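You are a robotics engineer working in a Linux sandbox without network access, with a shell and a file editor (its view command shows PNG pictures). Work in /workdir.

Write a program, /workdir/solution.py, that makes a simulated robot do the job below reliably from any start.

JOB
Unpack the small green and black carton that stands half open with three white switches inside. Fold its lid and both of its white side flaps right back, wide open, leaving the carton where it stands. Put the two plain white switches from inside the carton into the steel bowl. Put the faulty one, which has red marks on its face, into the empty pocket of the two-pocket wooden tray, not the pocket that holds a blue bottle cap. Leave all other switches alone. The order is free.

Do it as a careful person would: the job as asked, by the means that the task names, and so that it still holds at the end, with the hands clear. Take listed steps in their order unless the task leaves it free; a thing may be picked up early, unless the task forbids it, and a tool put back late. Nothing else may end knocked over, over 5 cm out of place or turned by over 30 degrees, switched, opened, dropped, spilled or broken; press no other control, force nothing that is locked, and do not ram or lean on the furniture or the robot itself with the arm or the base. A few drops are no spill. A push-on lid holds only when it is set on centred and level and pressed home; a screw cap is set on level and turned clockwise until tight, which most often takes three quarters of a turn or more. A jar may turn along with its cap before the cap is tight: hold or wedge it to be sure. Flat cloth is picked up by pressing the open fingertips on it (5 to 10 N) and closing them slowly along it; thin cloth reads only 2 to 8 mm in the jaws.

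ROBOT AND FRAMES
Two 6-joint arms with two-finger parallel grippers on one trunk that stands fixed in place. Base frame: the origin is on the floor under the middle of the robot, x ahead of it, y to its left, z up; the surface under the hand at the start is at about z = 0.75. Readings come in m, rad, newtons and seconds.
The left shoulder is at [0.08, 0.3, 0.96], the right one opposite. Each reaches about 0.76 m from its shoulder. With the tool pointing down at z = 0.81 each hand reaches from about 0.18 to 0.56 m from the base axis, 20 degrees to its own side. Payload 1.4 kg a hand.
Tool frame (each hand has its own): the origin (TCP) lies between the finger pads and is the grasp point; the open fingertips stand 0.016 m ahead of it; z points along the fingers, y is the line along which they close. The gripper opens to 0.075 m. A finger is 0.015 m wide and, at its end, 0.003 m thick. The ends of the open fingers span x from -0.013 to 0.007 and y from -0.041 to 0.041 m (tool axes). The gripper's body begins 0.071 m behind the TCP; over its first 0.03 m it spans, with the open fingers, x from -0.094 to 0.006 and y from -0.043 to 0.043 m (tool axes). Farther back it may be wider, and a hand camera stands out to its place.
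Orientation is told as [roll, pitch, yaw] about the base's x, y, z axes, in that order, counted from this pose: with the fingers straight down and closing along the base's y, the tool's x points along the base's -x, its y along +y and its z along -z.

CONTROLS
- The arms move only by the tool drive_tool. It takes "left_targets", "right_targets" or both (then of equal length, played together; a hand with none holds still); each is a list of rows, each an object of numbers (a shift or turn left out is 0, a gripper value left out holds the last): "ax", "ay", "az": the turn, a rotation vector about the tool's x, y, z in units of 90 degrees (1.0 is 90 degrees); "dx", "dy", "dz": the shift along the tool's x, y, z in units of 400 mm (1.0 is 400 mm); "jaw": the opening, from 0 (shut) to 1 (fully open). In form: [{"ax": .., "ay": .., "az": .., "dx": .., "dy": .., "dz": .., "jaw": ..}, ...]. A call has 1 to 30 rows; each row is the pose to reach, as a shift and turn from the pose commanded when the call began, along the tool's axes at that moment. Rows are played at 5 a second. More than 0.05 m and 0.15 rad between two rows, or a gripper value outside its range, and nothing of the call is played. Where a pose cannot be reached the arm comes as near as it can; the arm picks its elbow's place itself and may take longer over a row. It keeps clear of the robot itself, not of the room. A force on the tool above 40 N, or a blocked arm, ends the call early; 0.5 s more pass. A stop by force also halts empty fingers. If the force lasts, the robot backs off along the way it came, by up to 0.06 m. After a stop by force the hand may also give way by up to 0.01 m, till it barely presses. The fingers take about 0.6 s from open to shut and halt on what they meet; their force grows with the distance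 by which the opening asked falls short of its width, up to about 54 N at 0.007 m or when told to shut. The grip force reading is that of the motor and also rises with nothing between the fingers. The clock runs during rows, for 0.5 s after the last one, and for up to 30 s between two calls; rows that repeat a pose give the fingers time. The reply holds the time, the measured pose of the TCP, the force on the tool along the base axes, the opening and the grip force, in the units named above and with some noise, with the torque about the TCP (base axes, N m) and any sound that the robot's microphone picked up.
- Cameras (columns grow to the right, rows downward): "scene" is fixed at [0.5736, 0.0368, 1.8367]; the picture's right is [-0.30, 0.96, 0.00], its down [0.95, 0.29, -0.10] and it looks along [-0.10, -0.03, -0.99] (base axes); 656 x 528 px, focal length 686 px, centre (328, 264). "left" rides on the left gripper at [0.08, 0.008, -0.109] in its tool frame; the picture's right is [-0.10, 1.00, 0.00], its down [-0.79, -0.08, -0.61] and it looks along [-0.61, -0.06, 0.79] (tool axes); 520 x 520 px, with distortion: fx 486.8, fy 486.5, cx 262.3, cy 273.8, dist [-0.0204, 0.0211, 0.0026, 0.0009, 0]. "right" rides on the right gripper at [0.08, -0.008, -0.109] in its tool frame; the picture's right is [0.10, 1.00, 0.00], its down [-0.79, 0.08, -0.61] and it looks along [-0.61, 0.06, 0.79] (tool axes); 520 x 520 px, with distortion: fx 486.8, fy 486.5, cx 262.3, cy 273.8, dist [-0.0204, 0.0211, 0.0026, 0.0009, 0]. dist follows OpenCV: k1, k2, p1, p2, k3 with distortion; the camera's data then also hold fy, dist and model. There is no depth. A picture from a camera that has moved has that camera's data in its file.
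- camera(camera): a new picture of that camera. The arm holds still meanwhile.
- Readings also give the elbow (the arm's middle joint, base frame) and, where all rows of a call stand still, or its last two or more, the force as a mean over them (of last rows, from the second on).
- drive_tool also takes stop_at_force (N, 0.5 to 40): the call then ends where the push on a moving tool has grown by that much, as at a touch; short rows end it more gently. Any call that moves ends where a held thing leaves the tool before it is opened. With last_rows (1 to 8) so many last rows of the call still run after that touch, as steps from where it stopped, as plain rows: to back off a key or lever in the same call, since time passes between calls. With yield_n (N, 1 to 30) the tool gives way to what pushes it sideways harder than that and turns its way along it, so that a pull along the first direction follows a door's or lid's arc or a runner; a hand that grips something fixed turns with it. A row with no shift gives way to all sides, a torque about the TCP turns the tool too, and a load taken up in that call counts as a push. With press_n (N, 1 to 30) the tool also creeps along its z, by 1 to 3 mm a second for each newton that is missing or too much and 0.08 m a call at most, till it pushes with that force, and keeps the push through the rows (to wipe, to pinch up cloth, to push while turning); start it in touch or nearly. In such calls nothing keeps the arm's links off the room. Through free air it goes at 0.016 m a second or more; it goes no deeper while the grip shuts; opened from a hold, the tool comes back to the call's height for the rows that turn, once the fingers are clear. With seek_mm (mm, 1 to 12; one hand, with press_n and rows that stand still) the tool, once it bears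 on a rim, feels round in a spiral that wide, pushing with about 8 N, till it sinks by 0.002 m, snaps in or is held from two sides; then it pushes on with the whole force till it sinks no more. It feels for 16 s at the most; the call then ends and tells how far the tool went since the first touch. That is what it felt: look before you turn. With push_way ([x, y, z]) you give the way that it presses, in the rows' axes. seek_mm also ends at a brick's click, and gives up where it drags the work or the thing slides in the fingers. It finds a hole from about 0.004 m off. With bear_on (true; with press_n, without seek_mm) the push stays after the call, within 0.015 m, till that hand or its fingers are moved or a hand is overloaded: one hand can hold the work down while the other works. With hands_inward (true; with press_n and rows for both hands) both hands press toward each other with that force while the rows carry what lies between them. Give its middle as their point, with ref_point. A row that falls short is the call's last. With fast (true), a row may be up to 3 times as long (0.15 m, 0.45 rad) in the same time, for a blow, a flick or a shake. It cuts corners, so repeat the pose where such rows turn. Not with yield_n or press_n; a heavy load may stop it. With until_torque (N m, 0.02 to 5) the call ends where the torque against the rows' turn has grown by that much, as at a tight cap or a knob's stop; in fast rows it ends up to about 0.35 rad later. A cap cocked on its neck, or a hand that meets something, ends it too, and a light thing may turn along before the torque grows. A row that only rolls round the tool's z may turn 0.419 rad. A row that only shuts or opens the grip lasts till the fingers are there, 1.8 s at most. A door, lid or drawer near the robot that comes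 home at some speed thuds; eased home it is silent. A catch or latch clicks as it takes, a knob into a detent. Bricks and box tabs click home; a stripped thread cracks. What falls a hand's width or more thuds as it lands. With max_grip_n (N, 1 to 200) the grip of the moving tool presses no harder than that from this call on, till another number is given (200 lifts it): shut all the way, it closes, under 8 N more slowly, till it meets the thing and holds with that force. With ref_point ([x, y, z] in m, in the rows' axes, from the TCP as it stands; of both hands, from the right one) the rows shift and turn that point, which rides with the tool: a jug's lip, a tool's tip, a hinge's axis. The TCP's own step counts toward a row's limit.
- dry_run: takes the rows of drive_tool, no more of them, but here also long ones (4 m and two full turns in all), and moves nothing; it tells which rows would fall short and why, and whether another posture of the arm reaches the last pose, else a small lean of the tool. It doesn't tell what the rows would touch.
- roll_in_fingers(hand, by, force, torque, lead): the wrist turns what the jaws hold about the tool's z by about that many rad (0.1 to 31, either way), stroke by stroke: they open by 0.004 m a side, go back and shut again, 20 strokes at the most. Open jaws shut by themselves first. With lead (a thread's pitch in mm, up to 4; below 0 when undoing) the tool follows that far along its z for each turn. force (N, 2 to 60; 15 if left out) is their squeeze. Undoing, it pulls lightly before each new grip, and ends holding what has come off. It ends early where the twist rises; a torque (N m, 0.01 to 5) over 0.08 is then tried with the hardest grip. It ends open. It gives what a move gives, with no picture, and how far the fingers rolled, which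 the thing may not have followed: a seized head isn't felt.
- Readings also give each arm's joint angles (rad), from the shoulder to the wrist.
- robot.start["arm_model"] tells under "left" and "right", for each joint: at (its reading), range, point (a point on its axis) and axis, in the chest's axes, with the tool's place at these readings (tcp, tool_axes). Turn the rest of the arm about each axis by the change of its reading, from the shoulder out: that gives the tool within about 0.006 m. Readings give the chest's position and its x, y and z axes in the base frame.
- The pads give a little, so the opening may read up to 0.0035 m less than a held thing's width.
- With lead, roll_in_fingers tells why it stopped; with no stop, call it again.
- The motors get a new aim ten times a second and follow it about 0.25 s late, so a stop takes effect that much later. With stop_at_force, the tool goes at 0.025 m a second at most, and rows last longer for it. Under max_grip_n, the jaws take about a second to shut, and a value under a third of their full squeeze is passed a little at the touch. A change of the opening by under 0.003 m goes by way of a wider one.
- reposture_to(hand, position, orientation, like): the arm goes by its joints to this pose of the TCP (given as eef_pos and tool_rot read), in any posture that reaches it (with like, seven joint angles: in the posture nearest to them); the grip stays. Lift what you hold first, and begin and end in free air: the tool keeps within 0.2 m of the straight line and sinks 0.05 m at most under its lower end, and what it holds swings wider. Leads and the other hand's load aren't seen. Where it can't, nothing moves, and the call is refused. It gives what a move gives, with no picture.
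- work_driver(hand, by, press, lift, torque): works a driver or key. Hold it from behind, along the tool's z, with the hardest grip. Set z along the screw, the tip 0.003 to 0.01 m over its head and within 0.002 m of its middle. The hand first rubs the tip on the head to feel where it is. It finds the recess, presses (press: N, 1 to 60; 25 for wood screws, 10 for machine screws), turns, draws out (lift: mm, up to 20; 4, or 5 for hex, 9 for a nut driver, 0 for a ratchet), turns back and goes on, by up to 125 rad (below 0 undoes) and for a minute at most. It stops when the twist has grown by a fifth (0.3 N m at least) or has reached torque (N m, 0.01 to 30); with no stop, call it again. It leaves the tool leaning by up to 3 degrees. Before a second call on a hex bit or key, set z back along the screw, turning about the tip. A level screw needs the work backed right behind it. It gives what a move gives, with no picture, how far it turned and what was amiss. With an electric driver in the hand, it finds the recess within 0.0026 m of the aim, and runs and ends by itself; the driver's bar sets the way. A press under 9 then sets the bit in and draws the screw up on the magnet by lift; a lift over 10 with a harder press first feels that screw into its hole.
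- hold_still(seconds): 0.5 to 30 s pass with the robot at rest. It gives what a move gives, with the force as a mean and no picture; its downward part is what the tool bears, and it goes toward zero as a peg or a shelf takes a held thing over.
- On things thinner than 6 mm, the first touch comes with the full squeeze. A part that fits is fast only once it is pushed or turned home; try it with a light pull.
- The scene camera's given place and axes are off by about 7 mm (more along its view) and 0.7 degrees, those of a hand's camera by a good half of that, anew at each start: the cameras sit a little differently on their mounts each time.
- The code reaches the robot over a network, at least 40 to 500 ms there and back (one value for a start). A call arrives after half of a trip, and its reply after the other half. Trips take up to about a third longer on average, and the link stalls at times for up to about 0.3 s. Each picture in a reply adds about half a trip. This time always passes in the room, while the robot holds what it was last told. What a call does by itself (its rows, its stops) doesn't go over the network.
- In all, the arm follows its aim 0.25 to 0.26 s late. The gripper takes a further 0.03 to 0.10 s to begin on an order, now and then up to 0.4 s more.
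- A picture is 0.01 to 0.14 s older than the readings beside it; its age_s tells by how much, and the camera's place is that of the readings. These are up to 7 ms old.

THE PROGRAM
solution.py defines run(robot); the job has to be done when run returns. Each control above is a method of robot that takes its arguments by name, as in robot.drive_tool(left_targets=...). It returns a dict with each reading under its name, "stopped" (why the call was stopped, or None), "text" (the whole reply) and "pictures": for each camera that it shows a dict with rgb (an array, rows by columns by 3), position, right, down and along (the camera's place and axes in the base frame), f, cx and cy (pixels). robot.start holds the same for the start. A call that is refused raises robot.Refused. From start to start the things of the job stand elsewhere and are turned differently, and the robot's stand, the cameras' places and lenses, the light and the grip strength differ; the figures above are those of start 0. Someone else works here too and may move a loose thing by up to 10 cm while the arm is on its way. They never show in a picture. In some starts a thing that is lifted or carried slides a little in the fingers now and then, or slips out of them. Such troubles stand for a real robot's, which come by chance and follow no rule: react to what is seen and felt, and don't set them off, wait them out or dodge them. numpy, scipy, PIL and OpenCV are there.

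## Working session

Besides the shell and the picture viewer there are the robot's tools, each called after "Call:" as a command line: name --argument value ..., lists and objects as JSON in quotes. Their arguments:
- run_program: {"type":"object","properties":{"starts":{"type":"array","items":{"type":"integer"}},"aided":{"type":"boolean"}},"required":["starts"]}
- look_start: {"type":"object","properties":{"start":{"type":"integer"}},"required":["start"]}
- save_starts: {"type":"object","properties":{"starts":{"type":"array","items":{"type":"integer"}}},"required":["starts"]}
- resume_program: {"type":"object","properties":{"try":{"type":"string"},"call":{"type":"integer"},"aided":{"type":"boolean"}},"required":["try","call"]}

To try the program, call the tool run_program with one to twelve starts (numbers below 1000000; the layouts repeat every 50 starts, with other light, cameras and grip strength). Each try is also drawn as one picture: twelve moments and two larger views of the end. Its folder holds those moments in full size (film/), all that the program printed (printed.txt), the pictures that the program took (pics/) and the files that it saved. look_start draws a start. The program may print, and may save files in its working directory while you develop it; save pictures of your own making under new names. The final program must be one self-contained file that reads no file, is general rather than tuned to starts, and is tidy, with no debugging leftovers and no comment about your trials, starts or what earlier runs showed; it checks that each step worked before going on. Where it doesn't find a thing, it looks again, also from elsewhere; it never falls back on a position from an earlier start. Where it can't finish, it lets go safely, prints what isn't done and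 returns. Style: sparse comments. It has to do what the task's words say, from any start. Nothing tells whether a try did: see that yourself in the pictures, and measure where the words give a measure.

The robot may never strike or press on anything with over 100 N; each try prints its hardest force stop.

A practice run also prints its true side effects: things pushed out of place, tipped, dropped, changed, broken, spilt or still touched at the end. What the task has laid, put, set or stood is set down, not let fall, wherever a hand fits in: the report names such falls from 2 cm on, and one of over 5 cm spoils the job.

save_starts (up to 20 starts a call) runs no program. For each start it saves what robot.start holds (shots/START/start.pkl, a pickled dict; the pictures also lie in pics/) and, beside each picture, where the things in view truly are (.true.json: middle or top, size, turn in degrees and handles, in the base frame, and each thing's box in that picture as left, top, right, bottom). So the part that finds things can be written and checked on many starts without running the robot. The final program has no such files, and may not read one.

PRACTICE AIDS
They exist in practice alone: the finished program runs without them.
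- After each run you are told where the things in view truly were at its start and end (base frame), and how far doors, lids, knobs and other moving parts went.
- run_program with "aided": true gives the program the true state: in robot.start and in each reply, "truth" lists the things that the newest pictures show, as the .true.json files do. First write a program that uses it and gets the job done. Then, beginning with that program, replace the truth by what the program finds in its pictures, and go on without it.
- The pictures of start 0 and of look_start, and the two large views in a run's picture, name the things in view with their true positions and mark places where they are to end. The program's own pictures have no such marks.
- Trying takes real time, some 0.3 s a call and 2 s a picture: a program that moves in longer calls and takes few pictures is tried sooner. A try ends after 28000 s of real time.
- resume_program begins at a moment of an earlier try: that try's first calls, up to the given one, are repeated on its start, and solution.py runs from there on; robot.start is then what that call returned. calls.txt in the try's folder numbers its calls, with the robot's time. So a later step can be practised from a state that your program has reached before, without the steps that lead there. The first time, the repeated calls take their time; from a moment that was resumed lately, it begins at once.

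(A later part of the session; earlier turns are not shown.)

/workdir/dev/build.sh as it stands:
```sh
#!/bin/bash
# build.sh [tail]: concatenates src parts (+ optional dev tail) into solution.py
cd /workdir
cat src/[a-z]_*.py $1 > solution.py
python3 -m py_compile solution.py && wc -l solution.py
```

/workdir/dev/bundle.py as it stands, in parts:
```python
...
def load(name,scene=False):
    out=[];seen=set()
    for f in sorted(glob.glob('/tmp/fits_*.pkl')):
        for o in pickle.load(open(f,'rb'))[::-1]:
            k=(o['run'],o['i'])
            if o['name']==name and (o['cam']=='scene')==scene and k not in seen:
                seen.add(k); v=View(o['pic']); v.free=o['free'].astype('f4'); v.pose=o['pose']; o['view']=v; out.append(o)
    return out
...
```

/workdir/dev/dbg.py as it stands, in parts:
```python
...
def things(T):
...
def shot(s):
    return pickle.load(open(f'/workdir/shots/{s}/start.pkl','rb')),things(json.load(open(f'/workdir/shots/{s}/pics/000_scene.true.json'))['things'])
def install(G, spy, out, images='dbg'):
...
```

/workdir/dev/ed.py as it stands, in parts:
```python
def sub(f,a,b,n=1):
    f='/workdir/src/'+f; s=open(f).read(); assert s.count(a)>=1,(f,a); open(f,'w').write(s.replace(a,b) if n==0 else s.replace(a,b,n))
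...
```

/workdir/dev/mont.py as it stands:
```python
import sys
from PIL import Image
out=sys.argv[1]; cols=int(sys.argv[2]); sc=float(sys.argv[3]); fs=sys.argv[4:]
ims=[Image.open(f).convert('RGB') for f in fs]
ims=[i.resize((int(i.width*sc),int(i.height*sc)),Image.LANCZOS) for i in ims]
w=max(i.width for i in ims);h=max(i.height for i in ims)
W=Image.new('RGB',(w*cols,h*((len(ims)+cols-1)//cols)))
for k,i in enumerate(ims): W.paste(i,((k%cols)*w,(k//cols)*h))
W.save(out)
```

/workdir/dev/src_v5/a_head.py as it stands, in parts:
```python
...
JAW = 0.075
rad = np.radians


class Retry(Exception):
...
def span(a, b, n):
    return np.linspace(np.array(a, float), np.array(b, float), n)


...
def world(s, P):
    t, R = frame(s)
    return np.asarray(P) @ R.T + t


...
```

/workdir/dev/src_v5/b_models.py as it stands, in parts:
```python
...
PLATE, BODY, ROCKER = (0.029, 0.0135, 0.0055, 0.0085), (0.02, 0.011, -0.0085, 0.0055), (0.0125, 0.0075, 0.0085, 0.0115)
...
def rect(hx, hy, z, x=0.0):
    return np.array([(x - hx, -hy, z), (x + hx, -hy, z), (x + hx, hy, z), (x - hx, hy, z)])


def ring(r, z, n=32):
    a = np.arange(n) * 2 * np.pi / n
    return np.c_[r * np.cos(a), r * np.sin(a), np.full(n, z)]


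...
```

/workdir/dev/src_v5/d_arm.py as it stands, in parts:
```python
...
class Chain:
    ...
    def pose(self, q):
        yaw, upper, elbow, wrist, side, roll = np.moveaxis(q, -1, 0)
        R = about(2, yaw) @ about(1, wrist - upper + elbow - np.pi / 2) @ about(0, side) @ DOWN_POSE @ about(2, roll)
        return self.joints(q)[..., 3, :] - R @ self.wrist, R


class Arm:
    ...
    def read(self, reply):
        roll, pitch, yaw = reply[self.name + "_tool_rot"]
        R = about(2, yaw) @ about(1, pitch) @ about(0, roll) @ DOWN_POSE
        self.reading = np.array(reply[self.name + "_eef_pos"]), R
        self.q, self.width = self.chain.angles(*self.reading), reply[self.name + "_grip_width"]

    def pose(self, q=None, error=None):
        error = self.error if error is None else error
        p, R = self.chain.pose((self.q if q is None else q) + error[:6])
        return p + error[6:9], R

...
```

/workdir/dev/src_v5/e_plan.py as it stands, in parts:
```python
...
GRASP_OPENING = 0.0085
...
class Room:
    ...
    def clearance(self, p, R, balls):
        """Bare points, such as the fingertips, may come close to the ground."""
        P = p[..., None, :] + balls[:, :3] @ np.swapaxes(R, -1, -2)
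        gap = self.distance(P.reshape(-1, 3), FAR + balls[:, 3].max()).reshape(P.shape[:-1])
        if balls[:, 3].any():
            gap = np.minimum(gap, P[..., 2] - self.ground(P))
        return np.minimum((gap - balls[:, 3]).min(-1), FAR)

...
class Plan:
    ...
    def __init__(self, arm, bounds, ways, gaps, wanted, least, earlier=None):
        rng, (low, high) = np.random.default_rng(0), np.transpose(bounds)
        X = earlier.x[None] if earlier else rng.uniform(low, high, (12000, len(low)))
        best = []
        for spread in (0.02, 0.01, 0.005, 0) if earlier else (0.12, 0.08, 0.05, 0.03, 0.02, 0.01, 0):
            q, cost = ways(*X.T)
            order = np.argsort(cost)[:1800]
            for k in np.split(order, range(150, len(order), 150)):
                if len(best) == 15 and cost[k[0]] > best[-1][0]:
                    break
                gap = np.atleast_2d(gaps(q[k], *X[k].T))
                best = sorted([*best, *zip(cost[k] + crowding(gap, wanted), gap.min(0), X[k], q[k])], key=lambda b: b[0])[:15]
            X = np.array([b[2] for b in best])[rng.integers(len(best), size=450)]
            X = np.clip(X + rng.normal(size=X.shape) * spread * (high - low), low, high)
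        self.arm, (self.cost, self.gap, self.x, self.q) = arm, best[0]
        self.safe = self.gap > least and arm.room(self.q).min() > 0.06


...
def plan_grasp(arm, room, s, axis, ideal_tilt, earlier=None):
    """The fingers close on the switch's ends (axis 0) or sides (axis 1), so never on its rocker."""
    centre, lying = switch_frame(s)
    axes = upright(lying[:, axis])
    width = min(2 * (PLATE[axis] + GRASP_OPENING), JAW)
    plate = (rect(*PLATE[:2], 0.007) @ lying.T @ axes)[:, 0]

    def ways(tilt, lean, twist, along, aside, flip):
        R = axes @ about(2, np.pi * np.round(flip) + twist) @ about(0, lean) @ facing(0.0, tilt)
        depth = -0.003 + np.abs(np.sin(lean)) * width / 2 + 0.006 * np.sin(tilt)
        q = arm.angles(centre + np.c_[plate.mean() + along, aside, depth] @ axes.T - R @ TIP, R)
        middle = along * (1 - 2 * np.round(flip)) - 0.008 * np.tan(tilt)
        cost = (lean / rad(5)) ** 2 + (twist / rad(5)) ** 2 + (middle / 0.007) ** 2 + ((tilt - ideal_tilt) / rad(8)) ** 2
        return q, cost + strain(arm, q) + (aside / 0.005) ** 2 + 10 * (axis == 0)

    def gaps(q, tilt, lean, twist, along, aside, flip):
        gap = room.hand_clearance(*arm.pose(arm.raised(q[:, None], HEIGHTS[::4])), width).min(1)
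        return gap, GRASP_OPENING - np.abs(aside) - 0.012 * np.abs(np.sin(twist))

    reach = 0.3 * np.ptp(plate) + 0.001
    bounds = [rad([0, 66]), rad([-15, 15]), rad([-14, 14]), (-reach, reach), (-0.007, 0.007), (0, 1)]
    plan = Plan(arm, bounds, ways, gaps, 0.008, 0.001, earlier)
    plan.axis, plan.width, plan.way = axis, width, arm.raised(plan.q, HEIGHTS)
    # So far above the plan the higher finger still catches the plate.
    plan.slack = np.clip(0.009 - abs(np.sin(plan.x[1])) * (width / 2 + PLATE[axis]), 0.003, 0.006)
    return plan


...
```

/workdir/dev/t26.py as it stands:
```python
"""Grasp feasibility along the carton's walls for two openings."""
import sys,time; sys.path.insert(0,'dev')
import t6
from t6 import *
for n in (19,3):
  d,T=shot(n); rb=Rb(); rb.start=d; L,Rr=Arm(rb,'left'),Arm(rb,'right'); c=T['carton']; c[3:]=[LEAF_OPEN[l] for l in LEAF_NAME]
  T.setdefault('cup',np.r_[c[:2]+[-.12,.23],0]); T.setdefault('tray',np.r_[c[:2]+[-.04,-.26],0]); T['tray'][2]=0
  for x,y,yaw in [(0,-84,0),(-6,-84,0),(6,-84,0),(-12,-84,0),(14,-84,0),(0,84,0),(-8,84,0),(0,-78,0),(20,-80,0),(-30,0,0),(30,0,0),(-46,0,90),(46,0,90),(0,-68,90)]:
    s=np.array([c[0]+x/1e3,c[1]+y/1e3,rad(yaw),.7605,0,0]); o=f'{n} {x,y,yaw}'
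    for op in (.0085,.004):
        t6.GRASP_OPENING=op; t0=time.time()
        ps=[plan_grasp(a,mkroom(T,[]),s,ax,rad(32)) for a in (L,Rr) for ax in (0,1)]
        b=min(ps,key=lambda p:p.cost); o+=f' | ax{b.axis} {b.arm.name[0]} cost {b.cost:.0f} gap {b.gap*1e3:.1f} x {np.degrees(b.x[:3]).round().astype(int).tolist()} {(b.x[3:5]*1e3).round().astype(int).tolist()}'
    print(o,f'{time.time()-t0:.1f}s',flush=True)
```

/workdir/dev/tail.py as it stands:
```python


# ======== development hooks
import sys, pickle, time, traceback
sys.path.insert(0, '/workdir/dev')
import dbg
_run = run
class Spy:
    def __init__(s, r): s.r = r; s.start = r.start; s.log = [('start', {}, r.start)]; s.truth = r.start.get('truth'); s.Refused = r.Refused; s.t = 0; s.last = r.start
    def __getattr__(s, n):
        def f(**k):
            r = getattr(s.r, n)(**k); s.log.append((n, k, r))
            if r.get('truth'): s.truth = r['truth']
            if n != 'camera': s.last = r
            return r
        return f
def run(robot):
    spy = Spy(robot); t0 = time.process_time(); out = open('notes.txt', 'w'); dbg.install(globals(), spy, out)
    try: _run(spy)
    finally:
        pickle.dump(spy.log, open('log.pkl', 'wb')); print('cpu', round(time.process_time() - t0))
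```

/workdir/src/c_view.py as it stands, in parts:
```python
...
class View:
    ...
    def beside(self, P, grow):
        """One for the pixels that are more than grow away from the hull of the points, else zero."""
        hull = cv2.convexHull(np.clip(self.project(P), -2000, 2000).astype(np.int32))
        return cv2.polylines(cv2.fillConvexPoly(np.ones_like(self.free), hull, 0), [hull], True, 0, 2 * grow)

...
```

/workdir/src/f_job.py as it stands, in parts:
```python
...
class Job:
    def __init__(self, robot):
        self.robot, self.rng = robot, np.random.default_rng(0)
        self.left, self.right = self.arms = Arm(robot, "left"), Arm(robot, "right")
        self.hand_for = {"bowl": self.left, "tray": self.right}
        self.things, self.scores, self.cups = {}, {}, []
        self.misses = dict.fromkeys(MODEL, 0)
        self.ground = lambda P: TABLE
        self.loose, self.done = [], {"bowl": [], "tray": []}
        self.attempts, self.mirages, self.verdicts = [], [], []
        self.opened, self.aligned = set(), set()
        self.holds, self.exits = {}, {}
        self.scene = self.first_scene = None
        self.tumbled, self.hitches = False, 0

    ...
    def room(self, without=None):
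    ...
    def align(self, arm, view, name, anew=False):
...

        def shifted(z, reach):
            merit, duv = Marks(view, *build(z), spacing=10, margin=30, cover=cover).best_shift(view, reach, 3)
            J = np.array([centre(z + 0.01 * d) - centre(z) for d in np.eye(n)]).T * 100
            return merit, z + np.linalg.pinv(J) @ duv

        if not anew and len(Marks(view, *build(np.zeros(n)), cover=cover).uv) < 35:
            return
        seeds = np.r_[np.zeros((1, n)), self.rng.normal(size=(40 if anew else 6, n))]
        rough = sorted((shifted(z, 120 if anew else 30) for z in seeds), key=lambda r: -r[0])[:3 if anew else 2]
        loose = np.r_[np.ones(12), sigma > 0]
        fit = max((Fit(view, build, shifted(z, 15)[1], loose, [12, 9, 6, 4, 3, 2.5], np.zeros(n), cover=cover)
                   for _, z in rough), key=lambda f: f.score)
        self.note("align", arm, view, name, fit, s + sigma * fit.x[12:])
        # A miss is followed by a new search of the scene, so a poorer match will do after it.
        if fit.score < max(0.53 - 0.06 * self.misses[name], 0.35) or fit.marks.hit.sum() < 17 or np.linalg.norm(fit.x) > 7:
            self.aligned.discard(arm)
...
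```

```bash
cd /workdir; python3 - <<'E'
import sys; sys.path.insert(0,'dev')
from ed import *
sub('a_head.py','rad = np.radians\n','rad = np.radians\nrng = np.random.default_rng(0)\n')
sub('e_plan.py','        rng, (low, high) = np.random.default_rng(0), np.transpose(bounds)\n','        low, high = np.transpose(bounds)\n')
sub('f_job.py','        self.robot, self.rng = robot, np.random.default_rng(0)\n','        self.robot = robot\n')
sub('f_job.py','self.rng.normal','rng.normal')
sub('e_plan.py','''    plate = (rect(*PLATE[:2], 0.007) @ lying.T @ axes)[:, 0]
''','''    plate = (rect(*PLATE[:2], 0.007) @ lying.T @ axes)[:, 0]
    between = span((0, -width / 2, 0.01, 0), (0, width / 2, 0.01, 0), 60)
''')
sub('e_plan.py','''        return gap, GRASP_OPENING - np.abs(aside) - 0.012 * np.abs(np.sin(twist))
''','''        pinching = room.clearance(*arm.pose(q), between) < 0
        return np.where(pinching, -0.01, gap), GRASP_OPENING - np.abs(aside) - 0.012 * np.abs(np.sin(twist))
''')
E
sed -i 's/for op in (.0085,.004):/for op in (.0085,.0085,.0085):/' dev/t26.py; python3 dev/t26.py | sed -E 's/ x \[[^]]*\] \[[^]]*\]//g'
```

```text
19 (0, -84, 0) | ax0 r cost 26 gap 3.1 | ax0 r cost 26 gap 3.2 | ax0 r cost 26 gap 2.7 2.7s
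19 (-6, -84, 0) | ax0 l cost 37 gap 2.3 | ax0 r cost 31 gap 2.3 | ax0 r cost 31 gap 2.3 2.1s
19 (6, -84, 0) | ax0 r cost 25 gap 3.7 | ax0 r cost 25 gap 3.4 | ax0 r cost 25 gap 3.1 2.5s
19 (-12, -84, 0) | ax0 l cost 42 gap 0.0 | ax0 l cost 43 gap -0.0 | ax0 l cost 43 gap 0.1 1.8s
19 (14, -84, 0) | ax0 r cost 26 gap 3.9 | ax0 r cost 26 gap 3.8 | ax0 r cost 26 gap 3.9 2.1s
19 (0, 84, 0) | ax0 l cost 26 gap 3.0 | ax0 l cost 26 gap 3.1 | ax0 l cost 26 gap 2.8 1.9s
19 (-8, 84, 0) | ax0 l cost 25 gap 3.4 | ax0 l cost 25 gap 3.5 | ax0 l cost 25 gap 3.5 1.9s
19 (0, -78, 0) | ax0 r cost 24 gap 2.7 | ax0 r cost 24 gap 2.9 | ax0 r cost 24 gap 2.7 1.8s
19 (20, -80, 0) | ax0 r cost 32 gap 2.5 | ax0 r cost 32 gap 2.5 | ax0 r cost 32 gap 2.5 1.7s
19 (-30, 0, 0) | ax1 r cost 1 gap 7.6 | ax1 r cost 1 gap 7.6 | ax1 l cost 1 gap 7.7 1.1s
19 (30, 0, 0) | ax1 l cost 0 gap 8.4 | ax1 l cost 0 gap 8.4 | ax1 l cost 0 gap 8.5 1.0s
19 (-46, 0, 90) | ax0 l cost 19 gap 7.1 | ax0 l cost 19 gap 6.8 | ax0 l cost 19 gap 6.9 1.4s
19 (46, 0, 90) | ax0 l cost 11 gap 7.6 | ax0 l cost 11 gap 7.6 | ax0 l cost 11 gap 7.8 1.3s
19 (0, -68, 90) | ax1 l cost 0 gap 8.0 | ax1 l cost 0 gap 7.8 | ax1 l cost 0 gap 8.1 1.8s
3 (0, -84, 0) | ax0 r cost 51 gap 0.5 | ax0 r cost 51 gap 0.6 | ax0 r cost 51 gap 0.5 2.1s
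3 (-6, -84, 0) | ax0 r cost 49 gap 0.4 | ax0 r cost 49 gap 0.4 | ax0 r cost 49 gap 0.4 2.2s
3 (6, -84, 0) | ax0 r cost 54 gap -0.1 | ax0 r cost 50 gap 0.6 | ax0 r cost 51 gap 0.6 1.9s
3 (-12, -84, 0) | ax0 r cost 52 gap -0.0 | ax0 r cost 52 gap -0.0 | ax0 r cost 52 gap -0.1 2.2s
3 (14, -84, 0) | ax0 r cost 50 gap 0.2 | ax0 r cost 49 gap 0.3 | ax0 r cost 51 gap 0.1 1.5s
3 (0, 84, 0) | ax0 r cost 52 gap 0.5 | ax0 r cost 52 gap 0.5 | ax0 r cost 52 gap 0.5 1.7s
3 (-8, 84, 0) | ax0 r cost 53 gap 0.3 | ax0 r cost 53 gap 0.3 | ax0 r cost 53 gap 0.3 1.6s
3 (0, -78, 0) | ax1 r cost 38 gap -0.4 | ax1 r cost 38 gap -0.3 | ax1 r cost 38 gap -0.3 1.5s
3 (20, -80, 0) | ax1 r cost 42 gap -0.3 | ax1 r cost 43 gap -0.5 | ax1 r cost 42 gap -0.4 1.5s
3 (-30, 0, 0) | ax1 r cost 3 gap 7.5 | ax1 r cost 3 gap 7.2 | ax1 r cost 3 gap 7.5 1.5s
3 (30, 0, 0) | ax1 r cost 2 gap 8.1 | ax1 r cost 2 gap 8.2 | ax1 r cost 2 gap 8.2 1.0s
3 (-46, 0, 90) | ax0 r cost 39 gap 0.4 | ax0 r cost 38 gap 0.6 | ax0 r cost 38 gap 0.5 2.4s
3 (46, 0, 90) | ax0 r cost 13 gap 7.8 | ax0 r cost 13 gap 7.8 | ax0 r cost 13 gap 7.8 1.1s
3 (0, -68, 90) | ax1 r cost 23 gap 2.4 | ax1 r cost 23 gap 2.3 | ax1 r cost 24 gap 2.6 1.9s
```

```bash
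cd /workdir
python3 - <<'E'
import json,sys
sys.path.insert(0,'dev')
from dbg import *
for s in (10,12,14,15):
    d,T=shot(s); print(s,T['carton'][:2],T['bowl'][:2])
t=json.load(open('/workdir/shots/10/pics/000_scene.true.json'))['things'][0]; print(t)
import pickle
log=pickle.load(open('runs/031_start222/log.pkl','rb'))
print([ (n,list(r.keys())) for n,k,r in log if n=='camera'][0]); print([r for n,k,r in log if n=='camera'][0]['truth'][0])
E
```

```text
10 [ 0.544 -0.07 ] [0.666 0.164]
12 [0.51  0.021] [0.578 0.261]
14 [ 0.543 -0.07 ] [0.566 0.17 ]
15 [0.51 0.01] [0.639 0.254]
{'name': 'small pale green carton lid', 'centre': [0.6, -0.07, 0.885], 'handles': [[0.598, -0.07, 0.941]], 'moves': 'turns', 'axis': [0.0, 1.0, 0.0], 'pivot': [0.606, -0.07, 0.816], 'now': 86.1, 'shut_open': [0.0, 170.0], 'box': [223, 334, 386, 410]}
('camera', ['stopped', 'text', 'taken', 'truth', 'pictures'])
{'name': 'small pale green carton lid', 'centre': [0.612, -0.02, 0.885], 'handles': [[0.61, -0.02, 0.941]], 'moves': 'turns', 'axis': [0.0, 1.0, 0.0], 'pivot': [0.618, -0.02, 0.816], 'now': 86.1, 'shut_open': [0.0, 170.0]}
```

```bash
cd /workdir; cat > dev/tail_blind.py <<'E'
exec(open('/workdir/dev/tail.py').read())
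class Blinder(Spy):
    """Paints things out of the scene pictures."""
    def camera(s, **k):
        r = s.r.camera(**k); s.truth = r.get('truth') or s.truth
        if k['camera'] == 'scene':
            T0 = dbg.things(s.start['truth']); T = dict(T0, **dbg.things(s.truth)); c = T0['carton']
            mode = ('bowl' if T0['bowl'][0] > .62 else 'tray') if c[1] < -.05 else ('switch' if c[1] > .015 else 'carton')
            pic = r['pictures']['scene']; v = View(pic); rgb = v.rgb.copy()
            spots = {'bowl': [(T['bowl'], .085, .03)], 'tray': [(T['tray'], .125, .03)] if 'tray' in T else [], 'carton': [(c, .21, .06)],
                     'switch': [(np.r_[t['centre'][:2], 0], .045, .015) for t in T['sw'] if abs(t['centre'][1] - c[1]) < .1]}[mode]
            for x, rr, z in spots:
                m = v.beside(world(x, ring(rr, z)), 1) == 0; rgb[m] = np.median(rgb[m], 0) if mode == 'switch' else np.median(rgb, (0, 1))
            pic['rgb'] = rgb
        s.log.append(('camera', k, r))
        return r
def run(robot):
    spy = Blinder(robot); t0 = time.process_time(); out = open('notes.txt', 'w'); dbg.install(globals(), spy, out)
    try: _run(spy)
    finally: pickle.dump(spy.log, open('log.pkl', 'wb')); print('cpu', round(time.process_time() - t0))
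E
dev/build.sh dev/tail_blind.py
```

```text
1519 solution.py
```

Call:
run_program --starts '[5010,5012,5014,5015]' --aided true

```text
start 5010: the program ran to its end; ended at 511 s after 186 calls; force stops 0; side effects: none; picture: runs/032_start5010/film.png
truly, at the start (base frame, m): small pale green carton lid middle [0.6, -0.07, 0.885], turned to 86.1 degrees (shut 0.0, open 170.0); small pale green carton left flap middle [0.551, 0.015, 0.842], turned to 64.9 degrees (shut 0.0, open 175.0); small pale green carton right flap middle [0.551, -0.155, 0.842], turned to 64.9 degrees (shut 0.0, open 175.0); red-crossed returned switch middle [0.544, -0.07, 0.76], turned 180.0 degrees; divided wooden tray near part top [0.548, -0.33, 0.755], turned -180.0 degrees; piano switch middle [0.544, -0.02, 0.76], turned 180.0 degrees; steel bowl middle [0.666, 0.164, 0.773], turned -47.0 degrees; piano switch middle [0.544, -0.12, 0.76], turned 180.0 degrees; blue bottle cap middle [0.456, -0.33, 0.763], turned -180.0 degrees; divided wooden tray middle [0.504, -0.33, 0.777], turned -180.0 degrees; kitchen scale middle [0.484, 0.39, 0.759], turned 180.0 degrees; plastic cup middle [0.424, 0.16, 0.788], turned -180.0 degrees; kitchen scale tare button middle [0.429, 0.476, 0.769], slid to -0.0 (shut 0.0, open 0.002); piano switch rocker middle [0.544, -0.12, 0.771], turned to 0.0 degrees (shut 0.0, open 10.0); piano switch rocker middle [0.544, -0.07, 0.771], turned to 0.0 degrees (shut 0.0, open 10.0); small pale green carton middle [0.544, -0.07, 0.782], turned -90.0 degrees
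truly, at the end (base frame, m): small pale green carton lid middle [0.675, -0.07, 0.829], turned to 170.0 degrees (shut 0.0, open 170.0); small pale green carton left flap middle [0.551, 0.061, 0.816], turned to 175.0 degrees (shut 0.0, open 175.0); small pale green carton right flap middle [0.551, -0.201, 0.816], turned to 175.0 degrees (shut 0.0, open 175.0); red-crossed returned switch middle [0.551, -0.33, 0.763], turned 178.0 degrees; divided wooden tray near part top [0.548, -0.33, 0.755], turned -180.0 degrees; piano switch middle [0.539, -0.146, 0.764], turned 167.0 degrees; steel bowl middle [0.666, 0.164, 0.773], turned -47.0 degrees; piano switch middle [0.544, -0.119, 0.76], turned 180.0 degrees; kitchen scale tare button middle [0.429, 0.476, 0.769], slid to -0.0 (shut 0.0, open 0.002); blue bottle cap middle [0.456, -0.33, 0.763], turned -180.0 degrees; kitchen scale middle [0.484, 0.39, 0.759], turned 180.0 degrees; divided wooden tray middle [0.504, -0.33, 0.777], turned -180.0 degrees; plastic cup middle [0.429, 0.164, 0.788], turned 180.0 degrees; piano switch rocker middle [0.551, -0.33, 0.774], turned to 0.0 degrees (shut 0.0, open 10.0); yellow duster middle [0.575, -0.504, 0.757], its own corners [[0.681, -0.428, 0.751], [0.46, -0.41, 0.753], [0.469, -0.586, 0.751], [0.653, -0.604, 0.751]], 67% lying open; piano switch rocker middle [0.537, -0.157, 0.766], turned to 0.0 degrees (shut 0.0, open 10.0)
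truly, parts that move: small pale green carton lid turns from 0 (shut) to 170 (open) degrees: 86.1 at the start, 86.1 to 170 on the way, 170 at the end; small pale green carton left flap turns from 0 (shut) to 175 (open) degrees: 64.9 at the start, 64.9 to 175 on the way, 175 at the end; small pale green carton right flap turns from 0 (shut) to 175 (open) degrees: 64.9 at the start, 64.9 to 175 on the way, 175 at the end; kitchen scale tare button slides from 0 (shut) to 2 (open) mm: -0 at the start, -0 to -0 on the way, -0 at the end; piano switch rocker turns from 0 (shut) to 10 (open) degrees: 0 at the start, 0 to 0 on the way, 0 at the end; piano switch rocker turns from 0 (shut) to 10 (open) degrees: 0 at the start, 0 to 0 on the way, 0 at the end; piano switch rocker turns from 0 (shut) to 10 (open) degrees: 0 at the start, 0 to 0 on the way, 0 at the end; amber battery catch turns from 0 (shut) to 12 (open) degrees: -0 at the start, -0 to -0 on the way, -0 at the end
Looking again: the switch has moved
Looking again: the switch has moved
Done.
cpu 96

start 5012: the program ran to its end; ended at 479 s after 148 calls; force stops 0; side effects: none; picture: runs/032_start5012/film.png
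truly, at the start (base frame, m): small pale green carton lid middle [0.566, 0.021, 0.885], turned to 86.1 degrees (shut 0.0, open 170.0); small pale green carton left flap middle [0.517, 0.106, 0.842], turned to 64.9 degrees (shut 0.0, open 175.0); small pale green carton right flap middle [0.517, -0.064, 0.842], turned to 64.9 degrees (shut 0.0, open 175.0); red-crossed returned switch middle [0.51, 0.021, 0.76], turned 180.0 degrees; divided wooden tray near part top [0.514, -0.239, 0.755], turned -180.0 degrees; piano switch middle [0.51, 0.071, 0.76], turned 180.0 degrees; steel bowl middle [0.578, 0.261, 0.773], turned 88.0 degrees; piano switch middle [0.51, -0.029, 0.76], turned 180.0 degrees; plastic cup middle [0.39, 0.251, 0.788], turned -180.0 degrees; blue bottle cap middle [0.422, -0.239, 0.763], turned -180.0 degrees; divided wooden tray middle [0.47, -0.239, 0.777], turned -180.0 degrees; kitchen scale middle [0.45, 0.481, 0.759], turned -180.0 degrees; yellow duster middle [0.575, -0.454, 0.757], its own corners [[0.681, -0.378, 0.751], [0.46, -0.36, 0.753], [0.469, -0.536, 0.751], [0.653, -0.554, 0.751]], 67% lying open; piano switch rocker middle [0.51, 0.071, 0.771], turned to 0.0 degrees (shut 0.0, open 10.0); piano switch rocker middle [0.51, -0.029, 0.771], turned to 0.0 degrees (shut 0.0, open 10.0); piano switch rocker middle [0.51, 0.021, 0.771], turned to 0.0 degrees (shut 0.0, open 10.0)
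truly, at the end (base frame, m): small pale green carton lid middle [0.641, 0.021, 0.83], turned to 169.2 degrees (shut 0.0, open 170.0); small pale green carton left flap middle [0.517, 0.152, 0.816], turned to 174.2 degrees (shut 0.0, open 175.0); small pale green carton right flap middle [0.517, -0.11, 0.816], turned to 175.0 degrees (shut 0.0, open 175.0); red-crossed returned switch middle [0.516, -0.239, 0.763], turned -173.0 degrees; divided wooden tray near part top [0.514, -0.239, 0.755], turned -180.0 degrees; piano switch middle [0.574, 0.275, 0.767], turned -153.0 degrees; steel bowl middle [0.578, 0.261, 0.773], turned 88.0 degrees; piano switch middle [0.576, 0.241, 0.765], turned 177.0 degrees; plastic cup middle [0.39, 0.251, 0.788], turned -180.0 degrees; kitchen scale middle [0.45, 0.481, 0.759], turned -180.0 degrees; blue bottle cap middle [0.422, -0.239, 0.763], turned -180.0 degrees; divided wooden tray middle [0.47, -0.239, 0.777], turned -180.0 degrees; piano switch rocker middle [0.516, -0.239, 0.774], turned to 0.0 degrees (shut 0.0, open 10.0); yellow duster middle [0.575, -0.454, 0.757], its own corners [[0.681, -0.378, 0.751], [0.46, -0.36, 0.753], [0.469, -0.536, 0.751], [0.653, -0.554, 0.751]], 67% lying open; piano switch rocker middle [0.574, 0.276, 0.778], turned to -0.0 degrees (shut 0.0, open 10.0); piano switch rocker middle [0.576, 0.241, 0.776], turned to 0.0 degrees (shut 0.0, open 10.0)
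truly, parts that move: small pale green carton lid turns from 0 (shut) to 170 (open) degrees: 86.1 at the start, 86.1 to 169.2 on the way, 169.2 at the end; small pale green carton left flap turns from 0 (shut) to 175 (open) degrees: 64.9 at the start, 64.9 to 174.2 on the way, 174.2 at the end; small pale green carton right flap turns from 0 (shut) to 175 (open) degrees: 64.9 at the start, 64.9 to 175 on the way, 175 at the end; piano switch rocker turns from 0 (shut) to 10 (open) degrees: 0 at the start, 0 to 0 on the way, 0 at the end; piano switch rocker turns from 0 (shut) to 10 (open) degrees: 0 at the start, 0 to 0 on the way, 0 at the end; piano switch rocker turns from 0 (shut) to 10 (open) degrees: 0 at the start, 0 to 0 on the way, 0 at the end; piano switch rocker turns from 0 (shut) to 10 (open) degrees: 0 at the start, 0 to 0 on the way, 0 at the end; piano switch rocker turns from 0 (shut) to 10 (open) degrees: 0 at the start, 0 to 0 on the way, 0 at the end
Done.
cpu 130

start 5014: the program ran to its end; ended at 1578 s after 574 calls; force stops 0; side effects: none; picture: runs/032_start5014/film.png
truly, at the start (base frame, m): small pale green carton lid middle [0.599, -0.07, 0.885], turned to 86.1 degrees (shut 0.0, open 170.0); small pale green carton left flap middle [0.55, 0.015, 0.842], turned to 64.9 degrees (shut 0.0, open 175.0); small pale green carton right flap middle [0.55, -0.155, 0.842], turned to 64.9 degrees (shut 0.0, open 175.0); red-crossed returned switch middle [0.543, -0.07, 0.76], turned 180.0 degrees; divided wooden tray near part top [0.547, -0.33, 0.755], turned -180.0 degrees; piano switch middle [0.543, -0.02, 0.76], turned 180.0 degrees; steel bowl middle [0.566, 0.17, 0.773], turned -163.0 degrees; piano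 switch middle [0.543, -0.12, 0.76], turned 180.0 degrees; blue bottle cap middle [0.455, -0.33, 0.763], turned -180.0 degrees; divided wooden tray middle [0.503, -0.33, 0.777], turned -180.0 degrees; kitchen scale middle [0.483, 0.39, 0.759], turned 180.0 degrees; plastic cup middle [0.423, 0.16, 0.788], turned -180.0 degrees; kitchen scale tare button middle [0.428, 0.476, 0.769], slid to -0.0 (shut 0.0, open 0.002); piano switch rocker middle [0.543, -0.12, 0.771], turned to 0.0 degrees (shut 0.0, open 10.0); yellow duster middle [0.525, -0.504, 0.757], its own corners [[0.631, -0.428, 0.751], [0.41, -0.41, 0.753], [0.419, -0.586, 0.751], [0.603, -0.604, 0.751]], 67% lying open; piano switch rocker middle [0.543, -0.07, 0.771], turned to 0.0 degrees (shut 0.0, open 10.0)
truly, at the end (base frame, m): small pale green carton lid middle [0.599, -0.07, 0.885], turned to 86.1 degrees (shut 0.0, open 170.0); small pale green carton left flap middle [0.55, 0.015, 0.842], turned to 64.9 degrees (shut 0.0, open 175.0); small pale green carton right flap middle [0.55, -0.155, 0.842], turned to 64.9 degrees (shut 0.0, open 175.0); red-crossed returned switch middle [0.543, -0.07, 0.76], turned 180.0 degrees; divided wooden tray near part top [0.547, -0.33, 0.755], turned -180.0 degrees; piano switch middle [0.543, -0.02, 0.76], turned 180.0 degrees; steel bowl middle [0.566, 0.17, 0.773], turned -163.0 degrees; piano switch middle [0.543, -0.12, 0.76], turned 180.0 degrees; kitchen scale tare button middle [0.428, 0.476, 0.769], slid to -0.0 (shut 0.0, open 0.002); blue bottle cap middle [0.455, -0.33, 0.763], turned -180.0 degrees; kitchen scale middle [0.483, 0.39, 0.759], turned 180.0 degrees; divided wooden tray middle [0.503, -0.33, 0.777], turned -180.0 degrees; plastic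 cup middle [0.423, 0.16, 0.788], turned -180.0 degrees; yellow duster middle [0.525, -0.504, 0.757], its own corners [[0.631, -0.428, 0.751], [0.41, -0.41, 0.753], [0.419, -0.586, 0.751], [0.603, -0.604, 0.751]], 67% lying open; stubby screwdriver middle [0.62, 0.46, 0.766], turned -110.0 degrees; piano switch rocker middle [0.543, -0.12, 0.771], turned to 0.0 degrees (shut 0.0, open 10.0)
truly, parts that move: small pale green carton lid turns from 0 (shut) to 170 (open) degrees: 86.1 at the start, 86.1 to 86.1 on the way, 86.1 at the end; small pale green carton left flap turns from 0 (shut) to 175 (open) degrees: 64.9 at the start, 64.9 to 64.9 on the way, 64.9 at the end; small pale green carton right flap turns from 0 (shut) to 175 (open) degrees: 64.9 at the start, 64.9 to 64.9 on the way, 64.9 at the end; kitchen scale tare button slides from 0 (shut) to 2 (open) mm: -0 at the start, -0 to -0 on the way, -0 at the end; piano switch rocker turns from 0 (shut) to 10 (open) degrees: 0 at the start, 0 to 0 on the way, 0 at the end; piano switch rocker turns from 0 (shut) to 10 (open) degrees: 0 at the start, 0 to 0 on the way, 0 at the end; piano switch rocker turns from 0 (shut) to 10 (open) degrees: 0 at the start, 0 to 0 on the way, 0 at the end; piano switch rocker turns from 0 (shut) to 10 (open) degrees: 0 at the start, 0 to 0 on the way, 0 at the end
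Looking again: can't see the tray
Looking again: can't see the tray
Looking again: can't see the tray
Looking again: can't see the tray
Looking again: can't see the tray
Looking again: can't see the tray
Looking again: can't see the tray
Looking again: can't see the tray
Looking again: can't see the tray
Looking again: can't see the tray
Looking again: can't see the tray
Looking again: can't see the tray
Looking again: can't see the tray
Looking again: can't see the tray
Looking again: can't see the tray
Looking again: can't see the tray
Looking again: can't see the tray
Looking again: can't see the tray
Looking again: can't see the tray
Looking again: can't see the tray
Looking again: can't see the tray
Looking again: can't see the tray
Looking again: can't see the tray
Looking again: can't see the tray
Looking again: can't see the tray
Looking again: can't see the tray
Looking again: can't see the tray
Looking again: can't see the tray
Looking again: can't see the tray
Looking again: can't see the tray
Looking again: can't see the tray
Looking again: can't see the tray
Looking again: can't see the tray
Looking again: can't see the tray
Looking again: can't see the tray
Looking again: can't see the tray
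Looking again: can't see the tray
Looking again: can't see the tray
Not done: the lid isn't wide open; the left flap isn't wide open; the right flap isn't wide open; the bowl holds 0 of 2 switches; the tray holds 0 of 1 switches
cpu 86

start 5015: the program ran to its end; ended at 1481 s after 553 calls; force stops 0; side effects: empty carton was pushed out of place; picture: runs/032_start5015/film.png
truly, at the start (base frame, m): small pale green carton lid middle [0.566, 0.01, 0.885], turned to 86.1 degrees (shut 0.0, open 170.0); small pale green carton left flap middle [0.517, 0.095, 0.842], turned to 64.9 degrees (shut 0.0, open 175.0); small pale green carton right flap middle [0.517, -0.075, 0.842], turned to 64.9 degrees (shut 0.0, open 175.0); red-crossed returned switch middle [0.51, 0.01, 0.76], turned 180.0 degrees; divided wooden tray near part top [0.514, -0.25, 0.755], turned -180.0 degrees; piano switch middle [0.51, 0.06, 0.76], turned 180.0 degrees; steel bowl middle [0.639, 0.254, 0.773], turned 134.0 degrees; piano switch middle [0.51, -0.04, 0.76], turned 180.0 degrees; plastic cup middle [0.39, 0.24, 0.788], turned -180.0 degrees; blue bottle cap middle [0.422, -0.25, 0.763], turned -180.0 degrees; divided wooden tray middle [0.47, -0.25, 0.777], turned -180.0 degrees; kitchen scale middle [0.45, 0.47, 0.759], turned -180.0 degrees; yellow duster middle [0.575, -0.454, 0.757], its own corners [[0.681, -0.378, 0.751], [0.46, -0.36, 0.753], [0.469, -0.536, 0.751], [0.653, -0.554, 0.751]], 67% lying open; kitchen scale tare button middle [0.395, 0.556, 0.769], slid to -0.0 (shut 0.0, open 0.002); piano switch rocker middle [0.51, 0.06, 0.771], turned to 0.0 degrees (shut 0.0, open 10.0); piano switch rocker middle [0.51, -0.04, 0.771],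 turned to 0.0 degrees (shut 0.0, open 10.0)
truly, at the end (base frame, m): small pale green carton lid middle [0.597, -0.146, 0.88], turned to 114.7 degrees (shut 0.0, open 170.0); small pale green carton left flap middle [0.594, -0.027, 0.842], turned to 64.9 degrees (shut 0.0, open 175.0); small pale green carton right flap middle [0.477, -0.151, 0.842], turned to 64.9 degrees (shut 0.0, open 175.0); red-crossed returned switch middle [0.531, -0.085, 0.76], turned 137.0 degrees; divided wooden tray near part top [0.513, -0.251, 0.755], turned 180.0 degrees; piano switch middle [0.565, -0.047, 0.76], turned 137.0 degrees; steel bowl middle [0.639, 0.254, 0.773], turned 134.0 degrees; piano switch middle [0.497, -0.121, 0.76], turned 137.0 degrees; plastic cup middle [0.39, 0.24, 0.788], turned -180.0 degrees; kitchen scale middle [0.45, 0.47, 0.759], turned -180.0 degrees; kitchen scale tare button middle [0.395, 0.556, 0.769], slid to -0.0 (shut 0.0, open 0.002); blue bottle cap middle [0.422, -0.251, 0.763], turned 180.0 degrees; divided wooden tray middle [0.47, -0.251, 0.777], turned 180.0 degrees; yellow duster middle [0.575, -0.454, 0.757], its own corners [[0.681, -0.378, 0.751], [0.46, -0.36, 0.753], [0.469, -0.536, 0.751], [0.653, -0.554, 0.751]], 67% lying open; piano switch rocker middle [0.497, -0.121, 0.771], turned to 0.0 degrees (shut 0.0, open 10.0)
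truly, parts that move: small pale green carton lid turns from 0 (shut) to 170 (open) degrees: 86.1 at the start, 86.1 to 114.7 on the way, 114.7 at the end; small pale green carton left flap turns from 0 (shut) to 175 (open) degrees: 64.9 at the start, 64.9 to 64.9 on the way, 64.9 at the end; small pale green carton right flap turns from 0 (shut) to 175 (open) degrees: 64.9 at the start, 64.9 to 64.9 on the way, 64.9 at the end; kitchen scale tare button slides from 0 (shut) to 2 (open) mm: -0 at the start, -0 to -0 on the way, -0 at the end; piano switch rocker turns from 0 (shut) to 10 (open) degrees: 0 at the start, 0 to 0 on the way, 0 at the end; piano switch rocker turns from 0 (shut) to 10 (open) degrees: 0 at the start, 0 to 0 on the way, 0 at the end; piano switch rocker turns from 0 (shut) to 10 (open) degrees: 0 at the start, 0 to 0 on the way, 0 at the end; piano switch rocker turns from 0 (shut) to 10 (open) degrees: 0 at the start, 0 to 0 on the way, 0 at the end
Looking again: no safe way to open the left flap
Looking again: no safe way to open the left flap
Looking again: no safe way to open the left flap
Looking again: the right hand doesn't see the carton where it was
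Looking again: can't see the carton
Looking again: can't see the carton
Looking again: can't see the carton
Looking again: can't see the carton
Looking again: can't see the carton
Looking again: can't see the carton
Looking again: can't see the carton
Looking again: can't see the carton
Looking again: can't see the carton
Looking again: can't see the carton
Looking again: can't see the carton
Looking again: can't see the carton
Looking again: can't see the carton
Looking again: can't see the carton
Looking again: can't see the carton
Looking again: can't see the carton
Looking again: can't see the carton
Looking again: can't see the carton
Looking again: can't see the carton
Looking again: can't see the carton
Looking again: can't see the carton
Looking again: can't see the carton
Looking again: can't see the carton
Looking again: can't see the carton
Looking again: can't see the carton
Looking again: can't see the carton
Looking again: can't see the carton
Looking again: can't see the carton
Looking again: can't see the carton
Looking again: can't see the carton
Looking again: the right hand doesn't see the carton where it was
Looking again: the right hand doesn't see the carton where it was
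Looking again: the left hand doesn't see the carton where it was
Looking again: can't see the carton
Not done: the lid isn't wide open; the right flap isn't wide open; the bowl holds 0 of 2 switches; the tray holds 0 of 1 switches
cpu 251
```

```bash
cd /workdir; echo == 5010; grep -E "bowl|>>>" runs/032_start5010/notes.txt | cut -c1-170 | head -40; echo == 5014; head -16 runs/032_start5014/notes.txt | cut -c1-170; echo == 5015; head -30 runs/032_start5015/notes.txt | cut -c1-200; ls runs/032_start5014/pics | head -12
```

```text
== 5010
[7 t15] track bowl []
[10 t23] track bowl []
[13 t33] track bowl [(0.34, 1.0, [167.2, -255.5], 0.0)]
[15 t38] track bowl []
[18 t47] track bowl [(1.0, 0.57, [5.0, -0.0], 0.0)]
[29 t86] track bowl [(0.36, 1.0, [-112.2, -134.3], 0.0), (0.07, 1.0, [0.3, 24.0], 0.0)]
[32 t92] track bowl [(0.31, 1.0, [-121.7, -227.1], 0.0), (0.03, 1.0, [0.9, 24.8], 0.0)]
[35 t102] track bowl [(1.0, 0.16, [4.9, -0.3], 0.0)]
[37 t106] track bowl [(0.97, 0.7, [2.3, 6.7], 0.0)]
[48 t140] track bowl [(0.35, 1.0, [-120.7, -227.7], 0.0), (0.1, 1.0, [-10.9, 20.6], 0.0)]
[51 t146] track bowl [(0.38, 1.0, [-120.7, -227.8], 0.0), (0.16, 1.0, [-11.9, 19.9], 0.0)]
[54 t156] track bowl [(1.0, 0.17, [4.7, 4.3], 0.0)]
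[56 t160] align left bowl sc 1.00 n 37 |z| 1.2 moved [-0.5, 1.6] ang [0.0] true [0.0]
[56 t160] track bowl [(0.98, 0.74, [1.8, 8.4], 0.0)]
[68 t196] track bowl [(0.37, 1.0, [-115.0, -135.8], 0.0), (0.13, 1.0, [-11.7, 20.2], 0.0)]
[71 t202] track bowl [(0.3, 1.0, [-117.1, -227.0], 0.0), (0.13, 1.0, [-11.2, 20.2], 0.0)]
[74 t212] track bowl [(1.0, 0.15, [4.5, 0.4], 0.0)]
[76 t216] align left bowl sc 1.00 n 35 |z| 0.5 moved [0.3, -0.2] ang [0.0] true [0.0]
[76 t216] track bowl [(1.0, 0.7, [2.1, 8.1], 0.0)]
[103 t275] track bowl [(0.41, 1.0, [-120.3, -228.5], 0.0), (0.12, 1.0, [-10.1, 20.7], 0.0)]
[106 t281] track bowl [(0.47, 1.0, [-120.6, -228.2], 0.0), (0.13, 1.0, [-10.3, 20.8], 0.0)]
[113 t313] >>> Looking again: the switch has moved
[115 t320] track bowl [(0.48, 1.0, [-115.3, -320.0], 0.0), (0.2, 1.0, [-117.2, -230.0], 0.0)]
[123 t346] >>> Looking again: the switch has moved
[126 t355] track bowl [(0.57, 0.62, [-114.9, -319.5], 0.0)]
[148 t409] track bowl [(0.75, 0.59, [-115.3, -320.2], 0.0)]
[174 t471] track bowl [(0.6, 0.56, [-115.4, -320.4], 0.0)]
[175 t471] track bowl [(0.47, 0.56, [-115.3, -320.4], 0.0)]
[179 t488] track bowl [(0.56, 0.56, [-115.2, -320.0], 0.0)]
[183 t500] track bowl [(0.63, 0.56, [-115.5, -320.5], 0.0)]
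[186 t511] >>> Done.
[186 t511] >>> cpu 96
== 5014
[5 t11] track carton [(0.66, 0.84, [-15.1, 4.2], 0.4)]
[5 t11] track tray []
[5 t11] track bowl [(1.0, 1.0, [-17.9, 2.0], 0.0)]
[8 t19] track tray []
[11 t29] align left carton sc 0.93 n 407 |z| 2.2 moved [0.0, -0.1] ang [0.3, 85.9, 64.2, 65.1] true [-0.0, 86.1, 64.9, 64.9]
[11 t29] track tray []
[13 t34] align left bowl sc 1.00 n 66 |z| 2.6 moved [0.6, 2.1] ang [0.0] true [0.0]
[13 t34] track tray []
[16 t44] align right carton sc 0.93 n 460 |z| 1.9 moved [0.2, -0.0] ang [0.4, 85.4, 63.9, 63.8] true [-0.0, 86.1, 64.9, 64.9]
[16 t44] track tray []
[18 t50] align right carton sc 0.98 n 155 |z| 1.9 moved [0.0, -0.9] ang [0.5, 85.4, 63.9, 64.6] true [-0.0, 86.1, 64.9, 64.9]
[18 t50] track tray []
[18 t50] >>> Looking again: can't see the tray
[20 t54] track carton [(0.63, 0.83, [-14.0, 4.3], 0.5)]
[20 t54] track tray []
[20 t54] track bowl [(1.0, 1.0, [-17.9, 2.0], 0.0)]
== 5015
[5 t10] track carton []
[5 t10] track tray [(0.82, 0.86, [1.3, -4.1], 359.3)]
[5 t10] track bowl [(0.9, 1.0, [7.2, -7.0], 0.0)]
[8 t16] track carton []
[11 t25] track carton [(0.38, 0.43, [113.7, -24.9], 182.1)]
[11 t25] cups [[0.396 0.237 0.85 ]]
[13 t30] align left carton sc 0.67 n 242 |z| 2.2 moved [0.0, 0.1] ang [182.1, 88.7, 65.0, 65.0] true [-0.0, 86.1, 64.9, 64.9]
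[13 t30] align left carton sc 0.65 n 252 |z| 1.5 moved [0.1, -0.2] ang [182.2, 100.0, 67.0, 65.0] true [-0.0, 86.1, 64.9, 64.9]
[13 t30] >>> Looking again: no safe way to open the left flap
[15 t39] track carton [(0.1, 0.86, [-0.9, -152.8], 178.7), (0.01, 0.75, [136.0, -28.8], 182.2)]
[15 t39] track tray [(0.82, 0.86, [1.2, -4.1], 359.3)]
[15 t39] track bowl [(0.92, 1.0, [7.2, -6.9], 0.0)]
[18 t45] track carton [(0.11, 0.86, [-2.4, -152.8], 179.8), (0.01, 0.75, [136.4, -34.3], 181.7)]
[21 t54] align left carton sc 0.85 n 209 |z| 1.6 moved [0.3, 0.0] ang [181.8, 101.9, 67.0, 65.0] true [-0.0, 86.1, 64.9, 64.9]
[21 t54] track carton [(0.81, 0.31, [113.8, -11.2], 181.7)]
[21 t54] cups [[0.395 0.237 0.9  ]]
[23 t57] align left carton sc 0.74 n 255 |z| 1.5 moved [-0.8, -0.4] ang [182.0, 102.0, 67.0, 65.0] true [-0.0, 86.1, 64.9, 64.9]
[23 t57] align left carton sc 0.77 n 254 |z| 0.4 moved [-0.2, 0.0] ang [181.9, 102.2, 67.0, 65.1] true [-0.0, 86.1, 64.9, 64.9]
[23 t57] >>> Looking again: no safe way to open the left flap
[25 t65] track carton [(0.08, 0.86, [0.8, -138.3], 175.0), (0.01, 0.75, [134.6, -17.2], 182.0)]
[25 t65] track tray [(0.82, 0.86, [1.3, -4.1], 359.3)]
[25 t65] track bowl [(0.9, 1.0, [7.2, -7.0], 0.0)]
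[28 t71] track carton [(0.09, 0.82, [-13.6, -125.0], 184.2), (0.01, 0.75, [135.4, -9.0], 181.8)]
[31 t81] align left carton sc 0.86 n 223 |z| 1.1 moved [0.4, 0.5] ang [181.6, 102.2, 67.0, 65.1] true [-0.0, 86.1, 64.9, 64.9]
[31 t81] track carton [(0.8, 0.31, [113.1, -11.2], 181.5)]
[31 t81] cups [[0.395 0.237 0.9  ]]
[33 t84] align left carton sc 0.84 n 248 |z| 1.0 moved [-0.6, -0.4] ang [181.7, 102.2, 67.0, 65.1] true [-0.0, 86.1, 64.9, 64.9]
[33 t84] align left carton sc 0.84 n 249 |z| 0.2 moved [-0.2, 0.0] ang [181.7, 102.2, 67.0, 65.2] true [-0.0, 86.1, 64.9, 64.9]
[33 t84] >>> Looking again: no safe way to open the left flap
[35 t91] track carton [(0.09, 0.82, [-13.6, -125.0], 184.2), (0.01, 0.75, [135.1, -16.5], 181.8)]
000_left.json
000_left.png
000_right.json
000_right.png
000_scene.json
000_scene.png
006_scene.json
006_scene.png
010_scene.json
010_scene.png
014_left.json
014_left.png
```

```bash
cd /workdir; python3 dev/mont.py view/m.png 4 0.6 $(ls runs/032_start5014/pics/*_{left,right}.png | sort | sed -n 3,6p) $(ls runs/032_start5015/pics/*_{left,right}.png | sort | sed -n 3,4p) $(ls runs/032_start5010/pics/*_left.png | sort | sed -n 2,3p)
```

```text
(no output)
```

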